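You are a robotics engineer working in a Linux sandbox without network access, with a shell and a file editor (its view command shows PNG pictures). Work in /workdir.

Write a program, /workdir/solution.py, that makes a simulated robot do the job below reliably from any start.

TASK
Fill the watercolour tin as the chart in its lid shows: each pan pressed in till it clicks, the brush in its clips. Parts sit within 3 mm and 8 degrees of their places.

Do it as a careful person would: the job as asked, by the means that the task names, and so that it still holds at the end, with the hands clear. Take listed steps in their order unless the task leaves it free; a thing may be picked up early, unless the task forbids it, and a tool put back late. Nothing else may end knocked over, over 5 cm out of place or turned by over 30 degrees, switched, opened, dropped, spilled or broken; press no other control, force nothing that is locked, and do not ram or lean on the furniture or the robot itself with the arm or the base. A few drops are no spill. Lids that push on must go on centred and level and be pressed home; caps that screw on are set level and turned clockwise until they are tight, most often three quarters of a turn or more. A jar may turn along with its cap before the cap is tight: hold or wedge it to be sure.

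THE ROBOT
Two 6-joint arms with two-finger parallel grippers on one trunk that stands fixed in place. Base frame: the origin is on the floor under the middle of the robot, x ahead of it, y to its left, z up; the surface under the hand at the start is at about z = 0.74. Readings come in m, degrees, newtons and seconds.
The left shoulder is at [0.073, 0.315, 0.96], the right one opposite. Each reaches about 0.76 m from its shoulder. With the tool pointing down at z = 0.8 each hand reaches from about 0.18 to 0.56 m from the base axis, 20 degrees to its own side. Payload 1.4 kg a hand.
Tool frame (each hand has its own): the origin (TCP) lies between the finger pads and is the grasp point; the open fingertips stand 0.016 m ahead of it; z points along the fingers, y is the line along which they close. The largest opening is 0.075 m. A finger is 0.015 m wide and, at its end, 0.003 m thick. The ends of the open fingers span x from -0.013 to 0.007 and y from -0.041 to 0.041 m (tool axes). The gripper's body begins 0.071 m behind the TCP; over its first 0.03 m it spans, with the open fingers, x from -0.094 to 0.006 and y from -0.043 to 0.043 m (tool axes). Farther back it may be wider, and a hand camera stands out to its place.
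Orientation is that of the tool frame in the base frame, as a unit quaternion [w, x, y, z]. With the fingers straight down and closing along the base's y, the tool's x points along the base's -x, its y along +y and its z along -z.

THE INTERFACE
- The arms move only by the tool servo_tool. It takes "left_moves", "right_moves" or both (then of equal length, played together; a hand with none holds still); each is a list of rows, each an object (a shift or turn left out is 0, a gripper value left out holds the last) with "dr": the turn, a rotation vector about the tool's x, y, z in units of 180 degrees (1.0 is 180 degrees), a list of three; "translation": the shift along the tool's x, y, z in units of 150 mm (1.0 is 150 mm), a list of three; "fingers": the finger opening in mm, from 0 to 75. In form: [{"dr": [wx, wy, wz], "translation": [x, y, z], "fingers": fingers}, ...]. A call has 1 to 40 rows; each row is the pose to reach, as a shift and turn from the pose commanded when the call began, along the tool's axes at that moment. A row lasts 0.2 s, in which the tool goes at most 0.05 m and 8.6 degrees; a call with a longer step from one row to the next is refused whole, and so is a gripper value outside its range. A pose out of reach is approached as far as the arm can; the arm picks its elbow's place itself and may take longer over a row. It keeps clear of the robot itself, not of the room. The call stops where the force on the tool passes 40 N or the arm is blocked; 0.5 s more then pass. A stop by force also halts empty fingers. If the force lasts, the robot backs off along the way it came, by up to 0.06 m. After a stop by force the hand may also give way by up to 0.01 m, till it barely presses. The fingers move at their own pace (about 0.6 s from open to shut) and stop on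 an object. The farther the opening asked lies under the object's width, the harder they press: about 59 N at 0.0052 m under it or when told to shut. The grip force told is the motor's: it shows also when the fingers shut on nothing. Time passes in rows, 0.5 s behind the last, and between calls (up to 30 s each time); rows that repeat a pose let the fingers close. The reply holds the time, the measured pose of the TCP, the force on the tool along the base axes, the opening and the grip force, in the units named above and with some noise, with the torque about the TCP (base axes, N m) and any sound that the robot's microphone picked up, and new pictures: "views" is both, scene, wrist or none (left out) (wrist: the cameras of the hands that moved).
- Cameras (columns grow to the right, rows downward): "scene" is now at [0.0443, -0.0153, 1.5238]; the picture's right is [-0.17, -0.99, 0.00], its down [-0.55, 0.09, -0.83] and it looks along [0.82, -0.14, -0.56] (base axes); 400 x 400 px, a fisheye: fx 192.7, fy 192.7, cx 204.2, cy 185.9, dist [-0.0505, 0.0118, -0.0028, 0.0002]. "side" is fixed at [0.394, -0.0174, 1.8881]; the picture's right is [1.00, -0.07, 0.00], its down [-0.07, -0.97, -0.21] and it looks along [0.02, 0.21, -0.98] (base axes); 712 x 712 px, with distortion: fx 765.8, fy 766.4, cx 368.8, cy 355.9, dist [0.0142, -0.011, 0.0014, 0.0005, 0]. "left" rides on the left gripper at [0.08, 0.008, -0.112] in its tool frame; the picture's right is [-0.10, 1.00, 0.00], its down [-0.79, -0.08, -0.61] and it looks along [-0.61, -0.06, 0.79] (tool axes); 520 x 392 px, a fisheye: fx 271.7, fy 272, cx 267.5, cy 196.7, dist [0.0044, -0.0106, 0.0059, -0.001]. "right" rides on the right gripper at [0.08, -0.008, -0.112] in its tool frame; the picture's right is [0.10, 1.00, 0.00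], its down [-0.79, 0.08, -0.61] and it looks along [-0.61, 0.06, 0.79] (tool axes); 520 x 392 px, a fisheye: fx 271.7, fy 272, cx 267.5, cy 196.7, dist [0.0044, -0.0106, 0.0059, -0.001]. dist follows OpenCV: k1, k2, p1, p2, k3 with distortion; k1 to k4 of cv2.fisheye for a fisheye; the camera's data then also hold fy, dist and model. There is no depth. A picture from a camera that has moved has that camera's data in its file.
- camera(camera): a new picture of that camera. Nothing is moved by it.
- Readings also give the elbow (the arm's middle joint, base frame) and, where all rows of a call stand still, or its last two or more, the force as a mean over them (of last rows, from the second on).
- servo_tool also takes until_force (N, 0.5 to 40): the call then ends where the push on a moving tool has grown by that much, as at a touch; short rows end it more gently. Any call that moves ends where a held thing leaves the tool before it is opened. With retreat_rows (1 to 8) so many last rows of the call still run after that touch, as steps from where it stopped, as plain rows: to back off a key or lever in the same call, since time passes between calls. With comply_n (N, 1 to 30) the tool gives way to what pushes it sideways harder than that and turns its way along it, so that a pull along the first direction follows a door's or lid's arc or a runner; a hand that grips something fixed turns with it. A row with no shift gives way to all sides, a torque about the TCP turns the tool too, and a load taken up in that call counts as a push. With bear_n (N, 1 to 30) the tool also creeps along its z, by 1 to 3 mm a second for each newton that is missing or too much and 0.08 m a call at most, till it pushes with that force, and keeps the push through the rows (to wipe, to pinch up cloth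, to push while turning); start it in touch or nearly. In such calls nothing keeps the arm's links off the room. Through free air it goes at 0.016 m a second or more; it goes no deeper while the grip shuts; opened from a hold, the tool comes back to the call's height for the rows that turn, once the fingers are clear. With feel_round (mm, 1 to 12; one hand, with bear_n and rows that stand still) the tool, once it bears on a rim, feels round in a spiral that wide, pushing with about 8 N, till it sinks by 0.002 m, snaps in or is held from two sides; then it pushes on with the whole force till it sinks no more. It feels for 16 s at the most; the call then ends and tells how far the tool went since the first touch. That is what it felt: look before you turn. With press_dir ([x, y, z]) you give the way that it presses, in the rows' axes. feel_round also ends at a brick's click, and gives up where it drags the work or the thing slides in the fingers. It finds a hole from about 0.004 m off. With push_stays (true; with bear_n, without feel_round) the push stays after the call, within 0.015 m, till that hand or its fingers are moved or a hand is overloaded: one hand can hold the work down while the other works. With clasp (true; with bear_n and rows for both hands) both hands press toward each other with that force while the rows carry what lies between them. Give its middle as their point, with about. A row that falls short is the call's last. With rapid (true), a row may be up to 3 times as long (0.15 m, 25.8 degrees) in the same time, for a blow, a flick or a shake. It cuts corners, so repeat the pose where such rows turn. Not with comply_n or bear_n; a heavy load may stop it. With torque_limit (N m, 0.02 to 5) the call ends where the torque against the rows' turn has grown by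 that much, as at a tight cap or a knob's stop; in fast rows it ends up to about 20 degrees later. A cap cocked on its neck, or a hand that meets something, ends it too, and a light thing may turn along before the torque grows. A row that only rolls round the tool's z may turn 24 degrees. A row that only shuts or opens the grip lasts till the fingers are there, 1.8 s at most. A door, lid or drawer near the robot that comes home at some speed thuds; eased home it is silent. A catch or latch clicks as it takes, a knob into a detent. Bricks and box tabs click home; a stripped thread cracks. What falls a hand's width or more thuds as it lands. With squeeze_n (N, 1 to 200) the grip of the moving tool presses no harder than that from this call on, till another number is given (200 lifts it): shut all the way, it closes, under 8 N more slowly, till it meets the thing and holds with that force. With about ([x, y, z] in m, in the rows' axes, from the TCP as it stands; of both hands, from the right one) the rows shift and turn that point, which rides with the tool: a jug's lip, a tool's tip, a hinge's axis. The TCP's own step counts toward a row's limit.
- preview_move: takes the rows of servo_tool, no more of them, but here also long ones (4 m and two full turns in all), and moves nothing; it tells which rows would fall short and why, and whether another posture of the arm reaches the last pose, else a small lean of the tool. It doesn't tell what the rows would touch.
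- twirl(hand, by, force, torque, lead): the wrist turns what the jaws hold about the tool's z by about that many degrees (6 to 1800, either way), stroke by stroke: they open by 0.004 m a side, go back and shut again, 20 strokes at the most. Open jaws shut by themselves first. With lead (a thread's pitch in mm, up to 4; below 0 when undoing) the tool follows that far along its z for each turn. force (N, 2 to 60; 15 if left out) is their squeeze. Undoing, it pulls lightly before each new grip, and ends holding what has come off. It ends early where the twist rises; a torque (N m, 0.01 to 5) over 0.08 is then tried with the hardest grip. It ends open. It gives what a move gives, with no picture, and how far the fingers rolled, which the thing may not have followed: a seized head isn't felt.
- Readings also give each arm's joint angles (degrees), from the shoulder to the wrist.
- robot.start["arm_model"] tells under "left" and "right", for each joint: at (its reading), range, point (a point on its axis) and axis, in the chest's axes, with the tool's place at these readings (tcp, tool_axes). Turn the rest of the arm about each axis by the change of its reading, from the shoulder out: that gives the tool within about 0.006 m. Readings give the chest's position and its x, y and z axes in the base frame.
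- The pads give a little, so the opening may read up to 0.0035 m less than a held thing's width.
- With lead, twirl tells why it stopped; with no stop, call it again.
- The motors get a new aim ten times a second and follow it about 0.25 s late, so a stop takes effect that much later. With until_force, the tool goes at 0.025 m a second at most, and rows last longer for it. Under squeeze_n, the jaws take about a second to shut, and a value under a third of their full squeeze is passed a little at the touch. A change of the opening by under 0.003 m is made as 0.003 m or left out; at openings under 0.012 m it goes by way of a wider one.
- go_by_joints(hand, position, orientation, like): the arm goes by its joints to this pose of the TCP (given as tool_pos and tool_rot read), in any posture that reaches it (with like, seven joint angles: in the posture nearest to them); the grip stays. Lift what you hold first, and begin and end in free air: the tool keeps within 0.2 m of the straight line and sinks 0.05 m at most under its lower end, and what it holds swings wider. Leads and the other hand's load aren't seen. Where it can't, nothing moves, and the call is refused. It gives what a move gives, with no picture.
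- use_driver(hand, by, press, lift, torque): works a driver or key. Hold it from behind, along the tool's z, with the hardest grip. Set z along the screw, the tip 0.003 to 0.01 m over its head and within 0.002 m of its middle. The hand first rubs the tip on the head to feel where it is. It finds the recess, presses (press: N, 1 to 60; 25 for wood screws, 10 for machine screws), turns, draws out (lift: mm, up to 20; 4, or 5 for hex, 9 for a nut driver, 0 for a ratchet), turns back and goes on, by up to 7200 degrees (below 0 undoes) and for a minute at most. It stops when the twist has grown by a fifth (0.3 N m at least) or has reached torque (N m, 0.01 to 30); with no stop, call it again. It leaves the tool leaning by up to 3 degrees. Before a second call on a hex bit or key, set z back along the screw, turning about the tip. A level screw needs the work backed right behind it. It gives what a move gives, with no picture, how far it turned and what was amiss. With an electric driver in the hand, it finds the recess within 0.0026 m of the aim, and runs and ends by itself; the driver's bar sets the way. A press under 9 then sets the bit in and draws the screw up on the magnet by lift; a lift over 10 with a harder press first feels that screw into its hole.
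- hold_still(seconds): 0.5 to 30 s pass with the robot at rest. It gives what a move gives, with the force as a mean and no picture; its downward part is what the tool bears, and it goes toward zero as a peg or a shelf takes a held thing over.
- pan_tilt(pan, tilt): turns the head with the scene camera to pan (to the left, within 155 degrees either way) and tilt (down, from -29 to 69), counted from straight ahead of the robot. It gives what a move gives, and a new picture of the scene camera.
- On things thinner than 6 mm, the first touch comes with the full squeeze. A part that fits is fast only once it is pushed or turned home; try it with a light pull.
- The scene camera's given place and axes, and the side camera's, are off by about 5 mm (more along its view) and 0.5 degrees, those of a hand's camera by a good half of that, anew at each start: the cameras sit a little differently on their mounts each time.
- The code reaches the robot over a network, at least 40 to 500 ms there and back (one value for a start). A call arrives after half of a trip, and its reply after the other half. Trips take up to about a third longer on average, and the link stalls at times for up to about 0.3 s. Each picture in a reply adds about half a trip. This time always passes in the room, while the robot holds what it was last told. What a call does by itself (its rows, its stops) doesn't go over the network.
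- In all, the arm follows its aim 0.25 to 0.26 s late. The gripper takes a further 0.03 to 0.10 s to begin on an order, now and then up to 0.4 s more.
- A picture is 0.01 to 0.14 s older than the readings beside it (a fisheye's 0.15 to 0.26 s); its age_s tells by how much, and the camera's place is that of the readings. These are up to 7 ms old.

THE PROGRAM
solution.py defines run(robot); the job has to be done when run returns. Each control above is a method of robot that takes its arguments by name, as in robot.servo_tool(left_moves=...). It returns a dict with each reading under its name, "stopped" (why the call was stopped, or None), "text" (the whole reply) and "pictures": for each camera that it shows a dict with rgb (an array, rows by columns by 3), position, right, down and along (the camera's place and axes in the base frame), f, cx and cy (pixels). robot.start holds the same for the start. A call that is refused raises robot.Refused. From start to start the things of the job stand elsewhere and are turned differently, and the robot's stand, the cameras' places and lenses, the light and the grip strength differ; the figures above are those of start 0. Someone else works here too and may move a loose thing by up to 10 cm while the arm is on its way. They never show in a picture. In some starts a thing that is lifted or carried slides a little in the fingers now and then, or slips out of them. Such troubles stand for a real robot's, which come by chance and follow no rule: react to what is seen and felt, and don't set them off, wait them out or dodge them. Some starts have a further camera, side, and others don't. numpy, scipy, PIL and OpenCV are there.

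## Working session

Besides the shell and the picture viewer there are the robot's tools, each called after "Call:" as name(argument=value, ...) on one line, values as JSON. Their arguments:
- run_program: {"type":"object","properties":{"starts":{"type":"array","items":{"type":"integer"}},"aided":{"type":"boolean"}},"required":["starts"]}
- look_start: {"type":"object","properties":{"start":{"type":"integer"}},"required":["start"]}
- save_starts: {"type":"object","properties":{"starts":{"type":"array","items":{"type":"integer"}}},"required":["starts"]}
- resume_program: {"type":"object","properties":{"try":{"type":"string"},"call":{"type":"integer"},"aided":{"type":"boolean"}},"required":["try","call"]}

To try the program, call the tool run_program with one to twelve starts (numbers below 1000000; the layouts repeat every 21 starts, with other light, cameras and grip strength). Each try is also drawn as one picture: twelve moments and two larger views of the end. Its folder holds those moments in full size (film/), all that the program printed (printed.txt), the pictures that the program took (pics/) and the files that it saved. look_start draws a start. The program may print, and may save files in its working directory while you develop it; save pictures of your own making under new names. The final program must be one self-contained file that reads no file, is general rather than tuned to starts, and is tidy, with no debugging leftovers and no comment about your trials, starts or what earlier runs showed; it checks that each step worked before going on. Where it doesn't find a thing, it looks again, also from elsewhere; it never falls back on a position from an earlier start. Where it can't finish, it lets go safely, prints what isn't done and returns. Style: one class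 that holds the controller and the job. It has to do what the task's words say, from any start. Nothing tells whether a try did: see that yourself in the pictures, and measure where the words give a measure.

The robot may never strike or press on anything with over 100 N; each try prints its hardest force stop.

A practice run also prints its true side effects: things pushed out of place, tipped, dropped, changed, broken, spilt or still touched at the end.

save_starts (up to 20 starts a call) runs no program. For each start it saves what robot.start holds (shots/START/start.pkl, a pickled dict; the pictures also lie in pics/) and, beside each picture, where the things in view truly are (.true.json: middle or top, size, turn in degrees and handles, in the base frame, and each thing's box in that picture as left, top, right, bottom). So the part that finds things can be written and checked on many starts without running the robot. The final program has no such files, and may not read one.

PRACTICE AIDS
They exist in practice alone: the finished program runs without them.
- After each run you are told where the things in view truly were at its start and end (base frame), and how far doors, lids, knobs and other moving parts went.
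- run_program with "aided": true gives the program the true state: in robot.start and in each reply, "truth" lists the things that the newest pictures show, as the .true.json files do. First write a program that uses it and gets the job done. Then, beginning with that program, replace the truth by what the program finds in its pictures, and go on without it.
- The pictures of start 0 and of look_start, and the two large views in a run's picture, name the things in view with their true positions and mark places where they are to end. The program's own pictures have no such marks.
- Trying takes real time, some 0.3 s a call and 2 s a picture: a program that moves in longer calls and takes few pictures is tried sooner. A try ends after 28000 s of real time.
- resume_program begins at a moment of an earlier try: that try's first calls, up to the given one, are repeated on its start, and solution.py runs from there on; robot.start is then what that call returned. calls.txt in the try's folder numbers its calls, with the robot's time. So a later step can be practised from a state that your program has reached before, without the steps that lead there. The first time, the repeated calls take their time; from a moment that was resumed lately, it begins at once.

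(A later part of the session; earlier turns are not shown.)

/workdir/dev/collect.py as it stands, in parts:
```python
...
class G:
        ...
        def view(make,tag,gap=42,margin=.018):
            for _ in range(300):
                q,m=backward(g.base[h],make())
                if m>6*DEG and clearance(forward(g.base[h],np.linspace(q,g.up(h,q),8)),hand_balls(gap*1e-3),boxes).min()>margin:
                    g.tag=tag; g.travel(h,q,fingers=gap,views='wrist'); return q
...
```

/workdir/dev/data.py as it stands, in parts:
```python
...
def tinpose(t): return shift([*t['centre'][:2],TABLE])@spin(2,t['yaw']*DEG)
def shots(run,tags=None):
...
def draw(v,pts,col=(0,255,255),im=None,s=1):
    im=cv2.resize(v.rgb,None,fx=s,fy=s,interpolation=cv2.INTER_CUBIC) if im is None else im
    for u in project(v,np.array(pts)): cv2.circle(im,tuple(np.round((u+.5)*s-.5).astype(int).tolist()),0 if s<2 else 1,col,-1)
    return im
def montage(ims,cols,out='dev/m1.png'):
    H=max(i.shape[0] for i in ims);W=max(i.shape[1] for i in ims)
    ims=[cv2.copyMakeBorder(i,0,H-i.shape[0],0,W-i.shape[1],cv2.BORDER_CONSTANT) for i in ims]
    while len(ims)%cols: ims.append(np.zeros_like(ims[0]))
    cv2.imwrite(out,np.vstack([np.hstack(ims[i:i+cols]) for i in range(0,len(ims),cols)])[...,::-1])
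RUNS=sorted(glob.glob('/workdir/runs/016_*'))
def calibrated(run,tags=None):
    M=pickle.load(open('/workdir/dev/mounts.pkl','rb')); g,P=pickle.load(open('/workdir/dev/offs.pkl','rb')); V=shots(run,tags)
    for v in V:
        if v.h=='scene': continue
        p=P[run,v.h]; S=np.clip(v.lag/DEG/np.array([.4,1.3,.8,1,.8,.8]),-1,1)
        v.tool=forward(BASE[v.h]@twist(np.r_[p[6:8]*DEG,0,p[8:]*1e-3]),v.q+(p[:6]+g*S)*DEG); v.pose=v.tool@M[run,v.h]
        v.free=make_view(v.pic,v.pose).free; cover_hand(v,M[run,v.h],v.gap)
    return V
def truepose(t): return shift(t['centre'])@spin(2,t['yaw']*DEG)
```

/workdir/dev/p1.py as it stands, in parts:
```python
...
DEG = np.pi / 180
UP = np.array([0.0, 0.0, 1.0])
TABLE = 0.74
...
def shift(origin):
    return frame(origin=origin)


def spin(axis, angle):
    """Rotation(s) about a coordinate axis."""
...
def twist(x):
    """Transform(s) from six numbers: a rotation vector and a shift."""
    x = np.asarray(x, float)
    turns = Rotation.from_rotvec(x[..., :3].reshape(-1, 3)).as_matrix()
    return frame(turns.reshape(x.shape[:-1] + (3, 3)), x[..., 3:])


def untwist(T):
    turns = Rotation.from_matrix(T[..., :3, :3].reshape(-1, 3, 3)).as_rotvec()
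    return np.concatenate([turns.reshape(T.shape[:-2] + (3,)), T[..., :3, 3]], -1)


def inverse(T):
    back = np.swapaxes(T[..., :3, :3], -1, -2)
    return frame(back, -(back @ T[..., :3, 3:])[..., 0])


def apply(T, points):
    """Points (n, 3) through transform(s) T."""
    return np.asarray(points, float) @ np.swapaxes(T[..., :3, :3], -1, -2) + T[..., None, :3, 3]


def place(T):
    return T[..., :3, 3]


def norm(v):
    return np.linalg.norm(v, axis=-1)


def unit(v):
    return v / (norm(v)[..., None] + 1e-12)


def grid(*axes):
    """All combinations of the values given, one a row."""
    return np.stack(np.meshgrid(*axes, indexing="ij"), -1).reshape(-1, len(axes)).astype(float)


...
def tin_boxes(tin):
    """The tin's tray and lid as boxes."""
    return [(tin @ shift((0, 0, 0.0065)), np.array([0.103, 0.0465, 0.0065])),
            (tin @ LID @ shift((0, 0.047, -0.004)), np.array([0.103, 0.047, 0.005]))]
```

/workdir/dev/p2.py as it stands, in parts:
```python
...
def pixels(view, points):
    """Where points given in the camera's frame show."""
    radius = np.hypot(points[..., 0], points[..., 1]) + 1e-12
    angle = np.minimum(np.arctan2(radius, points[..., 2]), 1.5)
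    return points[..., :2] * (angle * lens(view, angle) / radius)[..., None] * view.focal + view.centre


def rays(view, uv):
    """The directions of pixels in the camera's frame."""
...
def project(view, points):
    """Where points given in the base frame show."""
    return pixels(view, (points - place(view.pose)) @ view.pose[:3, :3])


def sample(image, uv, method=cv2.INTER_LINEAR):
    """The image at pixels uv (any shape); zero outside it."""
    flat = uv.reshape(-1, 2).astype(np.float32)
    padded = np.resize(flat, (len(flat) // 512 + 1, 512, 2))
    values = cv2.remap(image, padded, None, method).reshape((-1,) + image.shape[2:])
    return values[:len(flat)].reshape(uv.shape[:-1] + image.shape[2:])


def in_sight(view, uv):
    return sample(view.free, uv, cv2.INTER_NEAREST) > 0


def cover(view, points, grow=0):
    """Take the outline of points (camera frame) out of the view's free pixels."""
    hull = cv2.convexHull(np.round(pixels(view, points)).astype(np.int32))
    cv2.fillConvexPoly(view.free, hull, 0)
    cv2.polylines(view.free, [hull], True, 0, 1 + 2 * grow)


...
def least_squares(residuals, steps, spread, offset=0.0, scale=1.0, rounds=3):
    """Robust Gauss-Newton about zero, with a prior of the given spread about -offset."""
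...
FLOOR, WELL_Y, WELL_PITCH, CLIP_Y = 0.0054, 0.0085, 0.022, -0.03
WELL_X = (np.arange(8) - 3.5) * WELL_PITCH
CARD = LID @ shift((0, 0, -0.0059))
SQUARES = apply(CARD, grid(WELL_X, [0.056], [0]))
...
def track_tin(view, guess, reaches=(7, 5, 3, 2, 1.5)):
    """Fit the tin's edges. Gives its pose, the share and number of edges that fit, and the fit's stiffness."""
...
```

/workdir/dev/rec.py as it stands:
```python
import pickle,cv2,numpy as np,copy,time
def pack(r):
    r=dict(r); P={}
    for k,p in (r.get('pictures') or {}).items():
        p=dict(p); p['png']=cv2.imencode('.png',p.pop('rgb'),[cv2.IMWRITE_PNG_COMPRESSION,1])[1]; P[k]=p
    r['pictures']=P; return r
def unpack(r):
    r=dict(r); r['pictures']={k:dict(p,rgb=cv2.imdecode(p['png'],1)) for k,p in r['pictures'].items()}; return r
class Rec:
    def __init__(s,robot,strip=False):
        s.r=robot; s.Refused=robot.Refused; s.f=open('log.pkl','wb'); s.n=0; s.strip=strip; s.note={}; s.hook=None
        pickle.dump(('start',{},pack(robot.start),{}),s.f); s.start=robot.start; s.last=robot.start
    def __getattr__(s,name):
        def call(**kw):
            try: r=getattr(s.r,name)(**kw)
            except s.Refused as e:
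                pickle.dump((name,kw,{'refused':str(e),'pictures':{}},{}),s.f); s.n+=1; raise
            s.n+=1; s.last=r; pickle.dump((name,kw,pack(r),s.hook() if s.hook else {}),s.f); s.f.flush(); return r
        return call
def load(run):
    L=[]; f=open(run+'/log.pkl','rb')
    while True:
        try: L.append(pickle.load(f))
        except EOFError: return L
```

View /workdir/dev/m1.png

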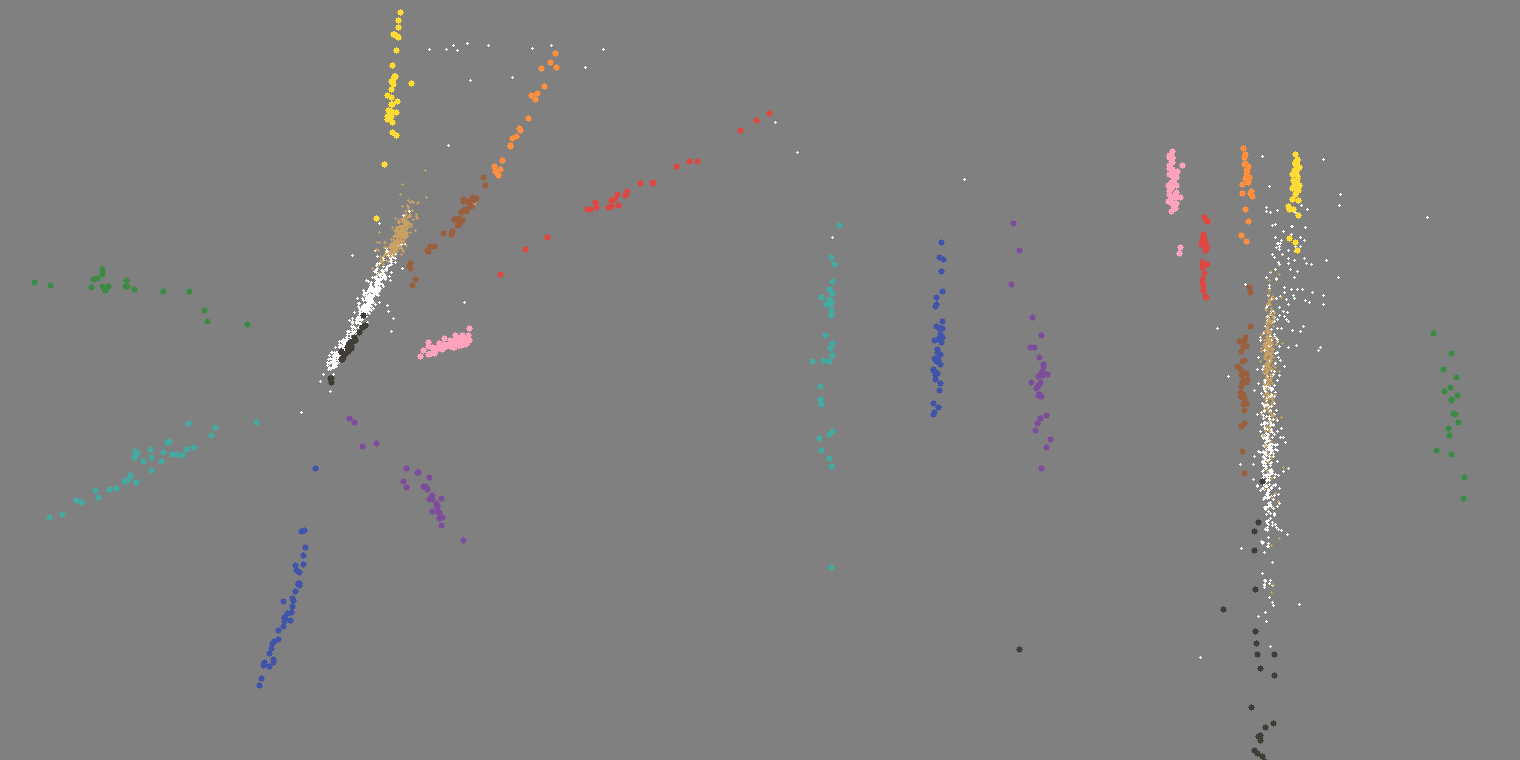

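```bash
cd /workdir; cat > dev/p3.py <<'EOF'
from p2 import *


# ---------------------------------------------------------------- colours

# Each material: its colour beside the table's wood, and its spread in saturation, hue and brightness.
MATERIALS = {
    "yellow": ((267, 219, 52), (0.09, 0.02, 0.25)),
    "orange": ((265, 138, 58), (0.08, 0.02, 0.16)),
    "red": ((220, 68, 60), (0.1, 0.025, 0.25)),
    "purple": ((125, 76, 154), (0.065, 0.025, 0.3)),
    "blue": ((66, 87, 170), (0.1, 0.025, 0.3)),
    "green": ((60, 137, 70), (0.1, 0.035, 0.3)),
    "brown": ((153, 95, 62), (0.055, 0.014, 0.22)),
    "black": ((62, 59, 54), (0.05, 0.025, 0.3)),
    "pink": ((266, 163, 188), (0.035, 0.018, 0.22)),
    "turquoise": ((62, 160, 150), (0.09, 0.025, 0.33)),
    "white": ((185, 171, 150), (0.05, 0.014, 0.33)),
    "wood": ((199, 160, 108), (0.028, 0.013, 0.35)),
}
NAMES = list(MATERIALS)
BLACK, WHITE, WOOD = map(NAMES.index, ("black", "white", "wood"))
SHADES, SPREADS = (np.array(column, np.float32) for column in zip(*MATERIALS.values()))
WORK_AREA = np.array([(0.26, -0.4), (0.66, 0.5)])


def tone(rgb):
    """Chroma (a complex number) and brightness of colours."""
    r, g, b = np.moveaxis(np.maximum(rgb, 0) + 4, -1, 0)
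    return (r - g + 1j * (r + g - 2 * b) / 1.732) / (r + g + b), np.log(np.maximum(np.maximum(r, g), b))


def unlikeness(rgb):
    """How unlike each material colours are, as a negative log likelihood."""
    (chroma, level), (own_chroma, own_level) = tone(rgb[..., None, :]), tone(SHADES)
    off = (chroma - own_chroma) * (np.abs(own_chroma) / own_chroma)
    level = level - own_level
    level[..., BLACK] = np.maximum(level[..., BLACK], 0)
    square = (off.real / SPREADS[:, 0]) ** 2 + (off.imag / SPREADS[:, 1]) ** 2 + (level / SPREADS[:, 2]) ** 2
    return 5 * np.log1p(square / 7) + np.log(SPREADS.prod(1) / SPREADS[WOOD].prod())


def classify(view):
    """Add to the view the gain that gives the wood its usual colour, and each pixel's odds for each material."""
    points = grid(*np.linspace(*WORK_AREA, 50).T, [TABLE])
    uv = project(view, points)
    seen = in_sight(view, uv)
    near = np.argsort(norm(points[seen] - place(view.pose)))[:1200]
    colours = sample(view.rgb, uv[seen][near]).astype(np.float32)
    warm = colours[colours[:, 0] > 1.45 * colours[:, 2] + 10]
    view.gain = SHADES[WOOD] / np.median(warm, 0) if len(warm) > 20 else np.ones(3, np.float32)
    likely = np.exp(-unlikeness(cv2.GaussianBlur(view.rgb * view.gain, (0, 0), 0.7)))
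    view.odds = (likely / (likely.sum(-1, keepdims=True) + 1e-4)).astype(np.float32)


def evidence(view, materials):
    """A map from -1 to 1 of whether a pixel shows one of the materials; 0 where the view is masked."""
    return (2 * view.odds[..., materials].sum(-1) - 1) * view.free


def search_tin(view, count=4):
    """The poses on the table at which a tin would best explain the colours in the view, best first."""
    border = lambda x, y, z: np.vstack([grid(np.linspace(-x, x, 9), (-y, y), [z]),
                                        grid((-x, x), np.linspace(-y, y, 5)[1:-1], [z])])
    outside = border(0.113, 0.056, 0.006)
    parts = [grid(np.linspace(-0.092, 0.092, 8), (-0.035, -0.018, 0.034), [FLOOR]),
             grid(WELL_X, [WELL_Y], [FLOOR]), border(0.1015, 0.0445, 0.012), outside[outside[:, 1] < 0.05],
             apply(CARD, grid(np.linspace(-0.09, 0.09, 7), (0.015, 0.033, 0.08), [0])), SQUARES]
    solid, paint = list(range(WOOD)), list(range(WHITE))
    maps = {side: [evidence(view, m) for m in materials] for side, materials in (
        (True, ([WHITE], solid, [BLACK], [WOOD], [WHITE], paint)),
        (False, ([WHITE, BLACK], solid, [BLACK], [WOOD], [BLACK], [BLACK])))}

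    def score(places, blur):
        poses = shift(places * (1, 1, 0) + TABLE * UP) @ spin(2, places[:, 2])
        card = poses @ CARD
        front = ((place(view.pose) - place(card)) * card[:, :3, 2]).sum(1) > 0
        total = np.zeros(len(places))
        for side, images in maps.items():
            seen = (inverse(view.pose) @ poses[front == side]).astype(np.float32)
            for points, image in zip(parts, images):
                uv = pixels(view, apply(seen, points))
                total[front == side] += sample(cv2.GaussianBlur(image, (0, 0), blur), uv).sum(1)
        return poses, total

    per_metre = view.focal[0] / (place(view.pose)[2] - TABLE)
    places = grid(np.arange(0.28, 0.63, 0.016), np.arange(-0.28, 0.29, 0.016), np.arange(0, 360, 12) * DEG)
    total, best = score(places, 0.005 * per_metre)[1], []
    for _ in range(count):
        at = places[total.argmax()]
        total[(norm(places[:, :2] - at[:2]) < 0.05) & (np.cos(places[:, 2] - at[2]) > 0.7)] = -np.inf
        for size in (0.005, 0.0025, 0.0012):
            around = at + grid(*[range(-3, 4)] * 3) * (size, size, 10 * size)
            poses, near = score(around, 0.5 * size * per_metre)
            at = around[near.argmax()]
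        best.append((near.max(), poses[near.argmax()]))
    return [pose for _, pose in sorted(best, key=lambda item: -item[0])]
EOF
cat > dev/t3.py <<'EOF'
from data import *
from p3 import *
import time
ims=[]
for run in RUNS:
    V=shots(run,('scene','tin'))
    for v in V[:1]+V[1:3]+V[-2:]:
        t0=time.time(); classify(v); t1=time.time(); C=search_tin(v); t2=time.time(); tin=tinpose(v.T['watercolour tin'])
        s=''
        for c in C:
            d=untwist(inverse(tin)@c); s+=' | %4.0f %4.0f'%(norm(d[3:])*1e3,d[2]/DEG)
            if v.h!='scene': f=track_tin(v,c); s+=' (%.2f %d)'%(f.share,f.count)
        print(run[-2:],v.h[0],v.i,'%.2f %.2f'%(t1-t0,t2-t1),s)
        if v is V[1] or v is V[0]: ims+=[v.rgb,np.clip(v.odds@SHADES,0,255).astype(np.uint8)]
montage(ims[:12],4)
EOF
python3 dev/t3.py
```

```text
27 s 5 0.07 0.28  |   11    2 |   33    2 |   47  169 |   85 -100
27 l 17 0.06 0.34  |   18    6 (0.91 127) |   75  -83 (0.31 39) |   72   26 (0.33 35) |   55  -92 (0.29 21)
27 l 18 0.05 0.32  |    7    3 (1.00 241) |   20    3 (0.60 144) |  344  -25 (0.00 0) |  427  -35 (0.00 0)
27 r 53 0.06 0.32  |   12    2 (0.87 89) |  473    6 (0.00 0) |  465   45 (0.00 0) |   47   64 (0.16 8)
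27 r 54 0.05 0.34  |  365  129 (0.10 6) |  467  -18 (0.17 16) |  340  139 (0.16 7) |  469   21 (0.00 0)
28 s 5 0.04 0.22  |    4   -0 |   24   -1 |   22    0 |   46 -179
28 l 15 0.05 0.34  |    4   -3 (0.94 115) |   84 -112 (0.22 34) |   72   56 (0.20 7) |   33  159 (0.29 21)
28 l 16 0.05 0.38  |  375  -37 (0.16 10) |    5   -3 (0.95 89) |  387    4 (0.00 0) |  365  -26 (0.00 0)
28 r 50 0.05 0.34  |   17    5 (0.87 60) |   16 -175 (0.97 39) |   34 -174 (0.00 0) |   75   70 (0.00 0)
28 r 51 0.05 0.39  |   20    4 (1.00 85) |   33    4 (0.82 64) |   20 -176 (0.71 46) |  115   46 (0.22 11)
30 s 5 0.04 0.23  |  219  158 |  281  149 |  310 -165 |   39   25
30 l 18 0.04 0.37  |  238  129 (0.00 0) |  224   68 (0.00 0) |  208   74 (0.00 0) |  220 -138 (0.00 0)
30 l 19 0.04 0.35  |    3    0 (0.73 52) |  236 -135 (0.23 10) |  231  -95 (0.00 0) |   13 -158 (0.21 14)
30 r 54 0.05 0.36  |    9    2 (0.93 115) |  175   69 (0.14 8) |    7  173 (0.84 56) |   50   54 (0.17 7)
30 r 55 0.07 0.34  |    7    0 (0.81 66) |    8  179 (0.59 42) |    7    4 (0.54 44) |  228   11 (0.00 0)
34 s 5 0.03 0.26  |   16    0 |   40  -13 |  231 -139 |   29  155
34 l 17 0.06 0.33  |   14   -1 (0.00 0) |   40   31 (0.10 4) |   56  -80 (0.02 1) |   12  -55 (0.00 0)
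34 l 18 0.07 0.32  |    2    0 (0.99 73) |    0 -178 (0.54 46) |   30  159 (0.28 22) |   36   12 (0.36 26)
34 r 53 0.07 0.30  |    4    0 (0.89 134) |   26    1 (0.59 74) |   83  -89 (0.33 51) |   48   68 (0.10 9)
34 r 54 0.09 0.30  |    7   -1 (0.94 207) |   25   -1 (0.80 164) |  364   10 (0.00 0) |  234   71 (0.00 0)
36 s 5 0.04 0.21  |    2    1 |   49  177 |   85    3 |  127   60
36 l 18 0.04 0.29  |   12   -4 (0.85 103) |   82   88 (0.30 43) |   64   42 (0.18 13) |   63  -72 (0.17 12)
36 l 19 0.06 0.35  |   24   -3 (0.90 104) |   88   -5 (0.63 29) |   84  -30 (0.22 11) |   89 -180 (0.34 15)
36 r 53 0.05 0.33  |    4    2 (0.88 199) |   20    3 (0.61 140) |   44    1 (0.47 105) |   79   93 (0.32 66)
36 r 54 0.06 0.40  |    3    1 (0.90 158) |   22    4 (0.71 130) |   61  106 (0.13 22) |  418  -69 (0.00 0)
37 s 5 0.04 0.22  |   11    0 |   31    0 |   49 -178 |   85   16
37 l 17 0.04 0.42  |   36   52 (0.00 0) |   58   57 (0.04 2) |   67  -90 (0.10 5) |   43   -7 (0.00 0)
37 l 18 0.05 0.30  |    3   -1 (0.94 201) |  155   34 (0.00 0) |  232   37 (0.00 0) |  222   52 (0.00 0)
37 r 51 0.05 0.36  |    6   -0 (0.85 94) |  159 -180 (0.07 4) |  147  142 (0.00 0) |  142   35 (0.15 10)
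37 r 52 0.09 0.33  |    9    0 (0.91 80) |   39    2 (0.68 54) |  176  178 (0.22 15) |  155  143 (0.00 0)
```

View /workdir/dev/m1.png

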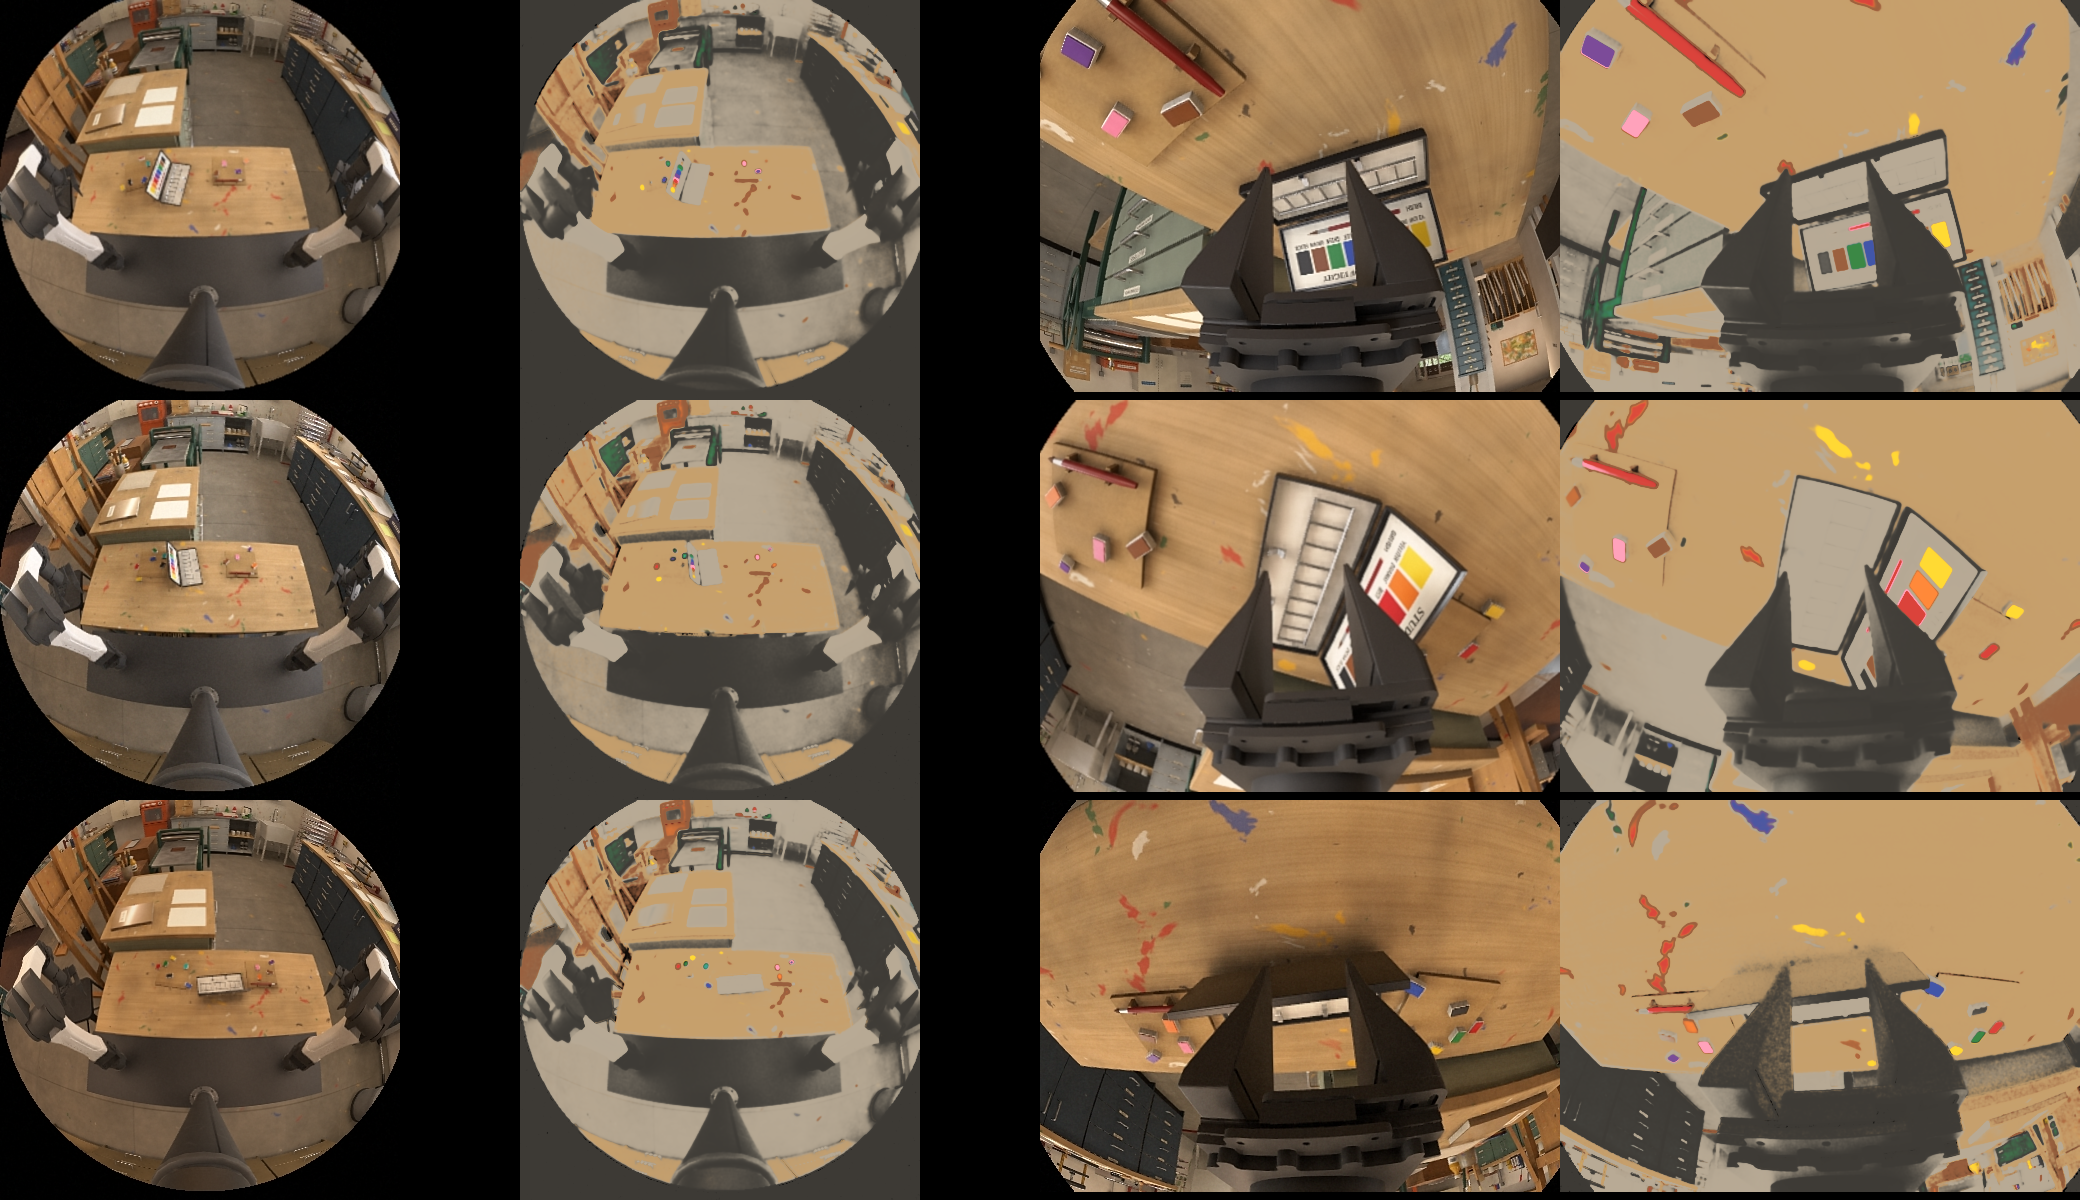

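```bash
cd /workdir; python3 - <<'EOF'
s=open('dev/p3.py').read()
s=s.replace('"black": ((62, 59, 54), (0.05, 0.025, 0.3))','"black": ((62, 57, 50), (0.06, 0.025, 0.3))').replace("np.maximum(rgb, 0) + 4","np.maximum(rgb, 0) + 8")
s=s.replace("(True, ([WHITE], solid, [BLACK], [WOOD], [WHITE], paint))","(True, ([WHITE], solid, solid, [WOOD], [WHITE], paint))").replace("(False, ([WHITE, BLACK], solid, [BLACK], [WOOD]","(False, ([WHITE, BLACK], solid, solid, [WOOD]")
s=s.replace("""        front = ((place(view.pose) - place(card)) * card[:, :3, 2]).sum(1) > 0
        total = np.zeros(len(places))
        for side, images in maps.items():
            seen = (inverse(view.pose) @ poses[front == side]).astype(np.float32)
            for points, image in zip(parts, images):
                uv = pixels(view, apply(seen, points))
                total[front == side] += sample(cv2.GaussianBlur(image, (0, 0), blur), uv).sum(1)
        return poses, total
""","""        facing = (unit(place(view.pose) - place(card)) * card[:, :3, 2]).sum(1)
        sums = np.zeros((len(parts), len(places)))
        for side, images in maps.items():
            these = (facing > 0) == side
            seen = (inverse(view.pose) @ poses[these]).astype(np.float32)
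            for row, points, image in zip(sums, parts, images):
                row[these] = sample(cv2.GaussianBlur(image, (0, 0), blur), pixels(view, apply(seen, points))).sum(1)
        return poses, sums[:4].sum(0) + sums[4:].sum(0) * np.minimum(2 * np.abs(facing), 1)
""")
s+='''

# ---------------------------------------------------------------- the pans

PAN = np.array([0.0095, 0.015, 0.006])
BOARD = 0.008
CORNERS = grid((-1, 1), (-1, 1), (-1, 1))
FACES = np.array([[0, 1, 3, 2], [4, 6, 7, 5], [0, 4, 5, 1], [2, 3, 7, 6], [0, 2, 6, 4], [1, 5, 7, 3]])
PAN_BODY = CORNERS * (0.0094, 0.0149, 0.005) - (0, 0, 0.001) - 0.0004 * CORNERS * (CORNERS[:, 2:] < 0) * (1, 1, 0)
PAN_PAINT = CORNERS * (0.0083, 0.0141, 0.001) + (0, 0, 0.005)
LEANS = np.array([(0, 0), (0, 20), (25, 0), (47, 0), (22, 16), (22, -16), (90, 0), (90, 18), (90, -18), (180, 0),
                  (0, 90)]) * DEG
ATTITUDES = (spin(2, np.arange(0, 360, 15) * DEG) @ (spin(0, LEANS[:, 1]) @ spin(1, LEANS[:, 0]))[:, None])


def face_cover(corners, directions, blur):
    """How much each face of a box (corners in the camera's frame) covers each direction."""
    faces = corners[..., FACES, :]
    outward = np.cross(faces[..., 1, :] - faces[..., 0, :], faces[..., 2, :] - faces[..., 0, :])
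    facing = (outward * faces[..., 0, :]).sum(-1) < 0
    borders = unit(np.cross(np.roll(faces[facing], -1, -2), faces[facing])) * (0.85 / blur)
    inside = np.tanh(borders.astype(np.float32) @ directions.T.astype(np.float32))
    covered = np.zeros(facing.shape + (len(directions),), np.float32)
    covered[facing] = np.maximum(inside[:, :2] + inside[:, 2:], 0).prod(1) / 4
    return covered


def pan_layers(poses, directions, blur):
    """How much the body's six faces, the paint's sides and the paint's top cover each direction."""
    body, paint = (face_cover(apply(poses, box), directions, blur) for box in (PAN_BODY, PAN_PAINT))
    body[:, 5] = np.maximum(body[:, 5] - paint.sum(1), 0)
    paint *= (np.maximum(1 - body.sum(1), 0) / np.maximum(paint.sum(1), 1e-3)).clip(0, 1)[:, None]
    return np.concatenate([body, paint[:, :4].sum(1, keepdims=True), paint[:, 5:]], 1)


def pan_patch(view, poses, image):
    """The pixels in and around pans (camera frame): directions, colours, and sectors for the background."""
    outline = pixels(view, apply(poses, CORNERS * PAN)).reshape(-1, 2)
    mask = np.zeros_like(view.free)
    hull = cv2.convexHull(np.round(outline).astype(np.int32))
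    cv2.fillConvexPoly(mask, hull, 1)
    cv2.polylines(mask, [hull], True, 1, 7)
    rows, columns = np.nonzero(mask & view.free)
    uv = np.stack([columns, rows], 1)
    bearing = np.arctan2(*(uv - outline.mean(0)).T) * 6 / np.pi
    sectors = np.maximum(1 - np.abs((bearing - np.arange(12)[:, None] + 6) % 12 - 6), 0)
    return rays(view, uv), image[rows, columns] * view.gain, sectors.astype(np.float32)


def draw_pan(patch, poses, blur):
    """Draw a pan at each pose, each face in the colour that fits best. Gives misfits, colours and areas."""
    directions, seen, sectors = patch
    layers = pan_layers(poses, directions, blur)
    layers = np.concatenate([layers, sectors * np.maximum(1 - layers.sum(1, keepdims=True), 0)], 1)
    colours = np.linalg.solve(layers @ layers.swapaxes(1, 2) + 0.01 * np.eye(20, dtype=np.float32), layers @ seen)
    return (layers.swapaxes(1, 2) @ colours - seen).reshape(len(poses), -1), colours, layers.sum(-1)


def fit_pan(view, guess, spread, blurs=(1.6, 0.6, 0.6)):
    """The pose near the guess at which a drawn pan matches the picture; spread is along the pan's own axes."""
    start = pose = inverse(view.pose) @ guess
    for blur in blurs:
        patch = pan_patch(view, pose, cv2.GaussianBlur(view.rgb, (0, 0), blur))
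        if len(patch[0]) < 80:
            break
        x, _ = least_squares(lambda x: draw_pan(patch, pose @ twist(x), np.hypot(blur, 0.75) / view.focal[0])[0],
                             [2e-3] * 3 + [1e-4] * 3, spread, untwist(inverse(start) @ pose), 40.0)
        pose = pose @ twist(x)
    return view.pose @ pose


def judge_pans(view, poses):
    """Describe a pan at each pose: how well it fits the picture, how much of it shows and what its colour is."""
    seen = inverse(view.pose) @ poses
    patch = pan_patch(view, seen, cv2.GaussianBlur(view.rgb, (0, 0), 0.6))
    misfits, colours, areas = draw_pan(patch, seen, 0.95 / view.focal[0])
    plain = np.mean((patch[1] - np.median(patch[1], 0)) ** 2)
    pans = []
    for pose, local, misfit, colour, area in zip(poses, seen, misfits, colours, areas):
        outline = cv2.convexHull(pixels(view, apply(local, CORNERS * PAN)).astype(np.float32))
        paint = area[6:8] @ colour[6:8] / (area[6:8].sum() + 1e-6)
        odds = unlikeness(np.vstack([paint, colour[:6]]))
        painted = np.minimum(odds[1:, WHITE] - odds[1:, :WHITE].min(1), 6).clip(0) @ area[:6]
        bare = np.clip(odds[0, :WHITE].min() - odds[0, WHITE:].min(), 0, 6) * area[6:8].sum()
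        pans.append(SimpleNamespace(
            pose=pose, misfit=np.mean(misfit ** 2) / plain, odd=(painted + bare) / (area[:8].sum() + 1e-6),
            shown=area[:8].sum() / cv2.contourArea(outline), paint=area[6:8].sum(), colour=colour, area=area,
            costs=np.minimum(odds[0, :WHITE] - odds[0, :WHITE].min(), 8) * min(area[6:8].sum() / 150, 1)))
    return pans


def guess_pans(view, point, paint_map, white_map):
    """For each way of lying, the pose near a point that covers most paint and white; the best few, with scores."""
    seen = inverse(view.pose) @ shift(point)
    step = 0.0016 * view.focal[0] / norm(place(seen))
    centre = pixels(view, place(seen))
    uv, moves = centre + step * grid(range(-12, 13), range(-12, 13)), step * grid(range(-5, 6), range(-5, 6))
    layers = pan_layers((seen @ ATTITUDES).reshape(-1, 4, 4), rays(view, uv), 0.4 * step / view.focal[0])
    scores = sum(part.sum(1) @ sample(image, uv + moves[:, None]).T
                 for part, image in ((layers[:, 6:], paint_map), (layers[:, :6], white_map))).reshape(len(LEANS), -1)
    guesses = []
    for lean in np.argsort(-scores.max(1)):
        yaw, move = divmod(scores[lean].argmax(), len(moves))
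        guesses.append((scores[lean].max(), shift(on_level(view, centre + moves[move], point[2])) @ ATTITUDES[lean, yaw]))
    return guesses


def on_level(view, uv, height):
    """The points at a height that show at pixels uv."""
    direction = rays(view, uv) @ view.pose[:3, :3].T
    return place(view.pose) + direction * ((height - place(view.pose)[2]) / np.minimum(direction[..., 2:], -1e-3))


def find_pans(view, wanted):
    """The pans that the view shows at the places for which wanted(points) holds."""
    white_map = np.maximum(evidence(view, [WHITE]), -0.6)
    seeds = []
    for k in range(WHITE + 1):
        blob = cv2.GaussianBlur(view.odds[..., k] * view.free, (0, 0), 4)
        rows, columns = np.nonzero((blob > 0.35) & (blob >= cv2.dilate(blob, np.ones((15, 15)))))
        points = on_level(view, np.stack([columns, rows], 1), TABLE + 0.013)
        near = wanted(points) & (norm(points - place(view.pose)) < 0.36)
        seeds += [(k, point) for point in points[near]]
    found = []
    for k, point in seeds:
        if any(norm(point - place(pan.pose)) < 0.012 for pan in found if pan.good):
            continue
        guesses = guess_pans(view, point - 0.003 * UP, evidence(view, [k] if k < WHITE else list(range(WHITE))), white_map)
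        if guesses[0][0] < 50:
            continue
        poses = np.array([fit_pan(view, pose, [0.2] * 3 + [0.004] * 3) for _, pose in guesses[:3]])
        pan = min(judge_pans(view, poses), key=lambda pan: pan.misfit * (1 + pan.odd))
        pan.score = guesses[0][0]; pan.k = k
        pan.good = pan.misfit < 0.12 and pan.odd < 0.7
        found.append(pan)
    return found
'''
open('dev/p3.py','w').write(s)
EOF
python3 dev/t3.py | grep ' s '
cat > dev/t4.py <<'EOF'
from data import *
from p3 import *
import time,sys
def masktin(v):
    tin=tinpose(v.T['watercolour tin']); C=search_tin(v,1)
    for pose,half in tin_boxes(tin): cover(v,apply(inverse(v.pose)@pose,grid(np.linspace(-1,1,7),(-1,0,1),(-1,1))*(half+.002)),2)
out=[]
for run in [RUNS[int(a)] for a in sys.argv[1]]:
    for v in calibrated(run,('survey','close')):
        t0=time.time(); classify(v); masktin(v)
        F=find_pans(v,lambda p:((p[:,:2]>WORK_AREA[0])&(p[:,:2]<(.645,.5))).all(1)); dt=time.time()-t0
        P={n:t for n,t in v.T.items() if n.endswith(' pan')}; hit=set()
        for f in F:
            n=min(P,key=lambda n:norm(place(f.pose)-P[n]['centre'])); d=place(f.pose)-P[n]['centre']; real=norm(d)<.013
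            if real and f.good: hit.add(n)
            out.append(dict(run=run,i=v.i,f=f,real=real,n=n,d=d,t=P[n],dist=norm(place(f.pose)-place(v.pose)),crop=cv2.getRectSubPix(draw(v,apply(f.pose,CORNERS*PAN),s=2),(130,130),tuple((project(v,place(f.pose))*2).tolist()))))
        miss=[n[:5] for n in P if n not in hit and in_sight(v,project(v,apply(truepose(P[n]),CORNERS*PAN))).all() and norm(place(v.pose)-P[n]['centre'])<.33]
        print(run[-2:],v.i,'%.1fs'%dt,'cands',len(F),'hit',len(hit),'miss',miss)
pickle.dump(out,open('dev/t4_%s.pkl'%sys.argv[1],'wb'))
EOF
(python3 dev/t4.py 012 > /tmp/a.txt & python3 dev/t4.py 345 > /tmp/b.txt; wait); cat /tmp/a.txt /tmp/b.txt | awk '{t+=$3; h+=$7; if ($9!="[]") print} END {print t,NR,h}'
```

```text
27 s 5 0.08 0.25  |   11    2 |   32  159 |   74 -126 |   89   61
28 s 5 0.04 0.25  |    3    0 |   44 -178 |   34   42 |    8  142
30 s 5 0.04 0.26  |   12    1 |  284  149 |  258  165 |  313 -160
34 s 5 0.04 0.23  |    5    1 |   31    1 |    4 -179 |  105  112
36 s 5 0.05 0.25  |    8    1 |   87    1 |   48 -177 |  145  163
37 s 5 0.04 0.21  |   11    0 |   31    0 |   25  180 |  113  147
28 9 1.9s cands 8 hit 4 miss ['gambo']
28 11 1.5s cands 7 hit 3 miss ['crims']
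28 12 2.2s cands 7 hit 2 miss ['lampb', 'turqu']
28 13 1.9s cands 7 hit 3 miss ['gambo']
28 41 1.8s cands 4 hit 2 miss ['mauve']
28 46 2.4s cands 7 hit 2 miss ['mauve']
30 10 1.8s cands 12 hit 5 miss ['lampb']
30 14 2.2s cands 9 hit 4 miss ['crims']
30 15 1.8s cands 11 hit 4 miss ['crims']
34 12 1.9s cands 8 hit 4 miss ['lampb']
34 13 2.4s cands 12 hit 2 miss ['gambo']
36 11 2.0s cands 14 hit 4 miss ['lampb']
36 46 3.2s cands 11 hit 3 miss ['cadmi']
36 48 3.0s cands 11 hit 3 miss ['cadmi']
36 49 2.6s cands 10 hit 3 miss ['cadmi']
37 47 2.5s cands 12 hit 3 miss ['umber']
221.9 98 339
```

```bash
cd /workdir; cat > dev/t5.py <<'EOF'
from data import *
from p3 import *
O=sum((pickle.load(open(f,'rb')) for f in ('dev/t4_012.pkl','dev/t4_345.pkl')),[])
TR=dict(gamboge='yellow',cadmium='orange',crimson='red',mauve='purple',cobalt='blue',viridian='green',umber='brown',lampblack='black',rose='pink',turquoise='turquoise')
def lab(o):
    f=o['f']; im=o['crop'].copy(); tilt=np.degrees(np.arccos(f.pose[2,2]))
    for y,t in((10,'%s %d %s'%(o['run'][-2:],o['i'],NAMES[f.costs.argmin()][:4])),(112,'m%.2f o%.1f s%.1f'%(f.misfit,f.odd,f.shown)),(125,'t%d/%d sc%d'%(tilt,o['t']['tilt'],f.score))): cv2.putText(im,t,(1,y),0,.38,(255,255,255),1,cv2.LINE_AA)
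    return im
fp=[o for o in O if o['f'].good and not o['real']]; fn=[o for o in O if not o['f'].good and o['real']]
tp=[o for o in O if o['f'].good and o['real']]
wc=[o for o in tp if NAMES[o['f'].costs.argmin()]!=TR[o['n'][:-4]]]
wt=[o for o in tp if abs(np.degrees(np.arccos(o['f'].pose[2,2]))-o['t']['tilt'])>9]
print(len(tp),'fp',len(fp),'fn',len(fn),'wrong colour',len(wc),'wrong tilt',len(wt),'tn',len(O)-len(tp)-len(fp)-len(fn))
print('tp misfit',np.percentile([o['f'].misfit for o in tp],[50,90,98]),'odd',np.percentile([o['f'].odd for o in tp],[50,90,98]),'d sd',np.std([o['d'] for o in tp],0)*1e3,np.mean([o['d'] for o in tp],0)*1e3)
ims=[]
for S in(fp,fn,wc,wt):
    ims+=[lab(o) for o in S[:36]]
    while len(ims)%12: ims.append(np.zeros((130,130,3),np.uint8))
montage(ims,12)
EOF
python3 dev/t5.py
```

```text
514 fp 186 fn 35 wrong colour 16 wrong tilt 27 tn 187
tp misfit [0.04 0.08 0.1 ] odd [0.   0.03 0.23] d sd [2.9  2.73 3.08] [ 0.56  0.49 -1.52]
```

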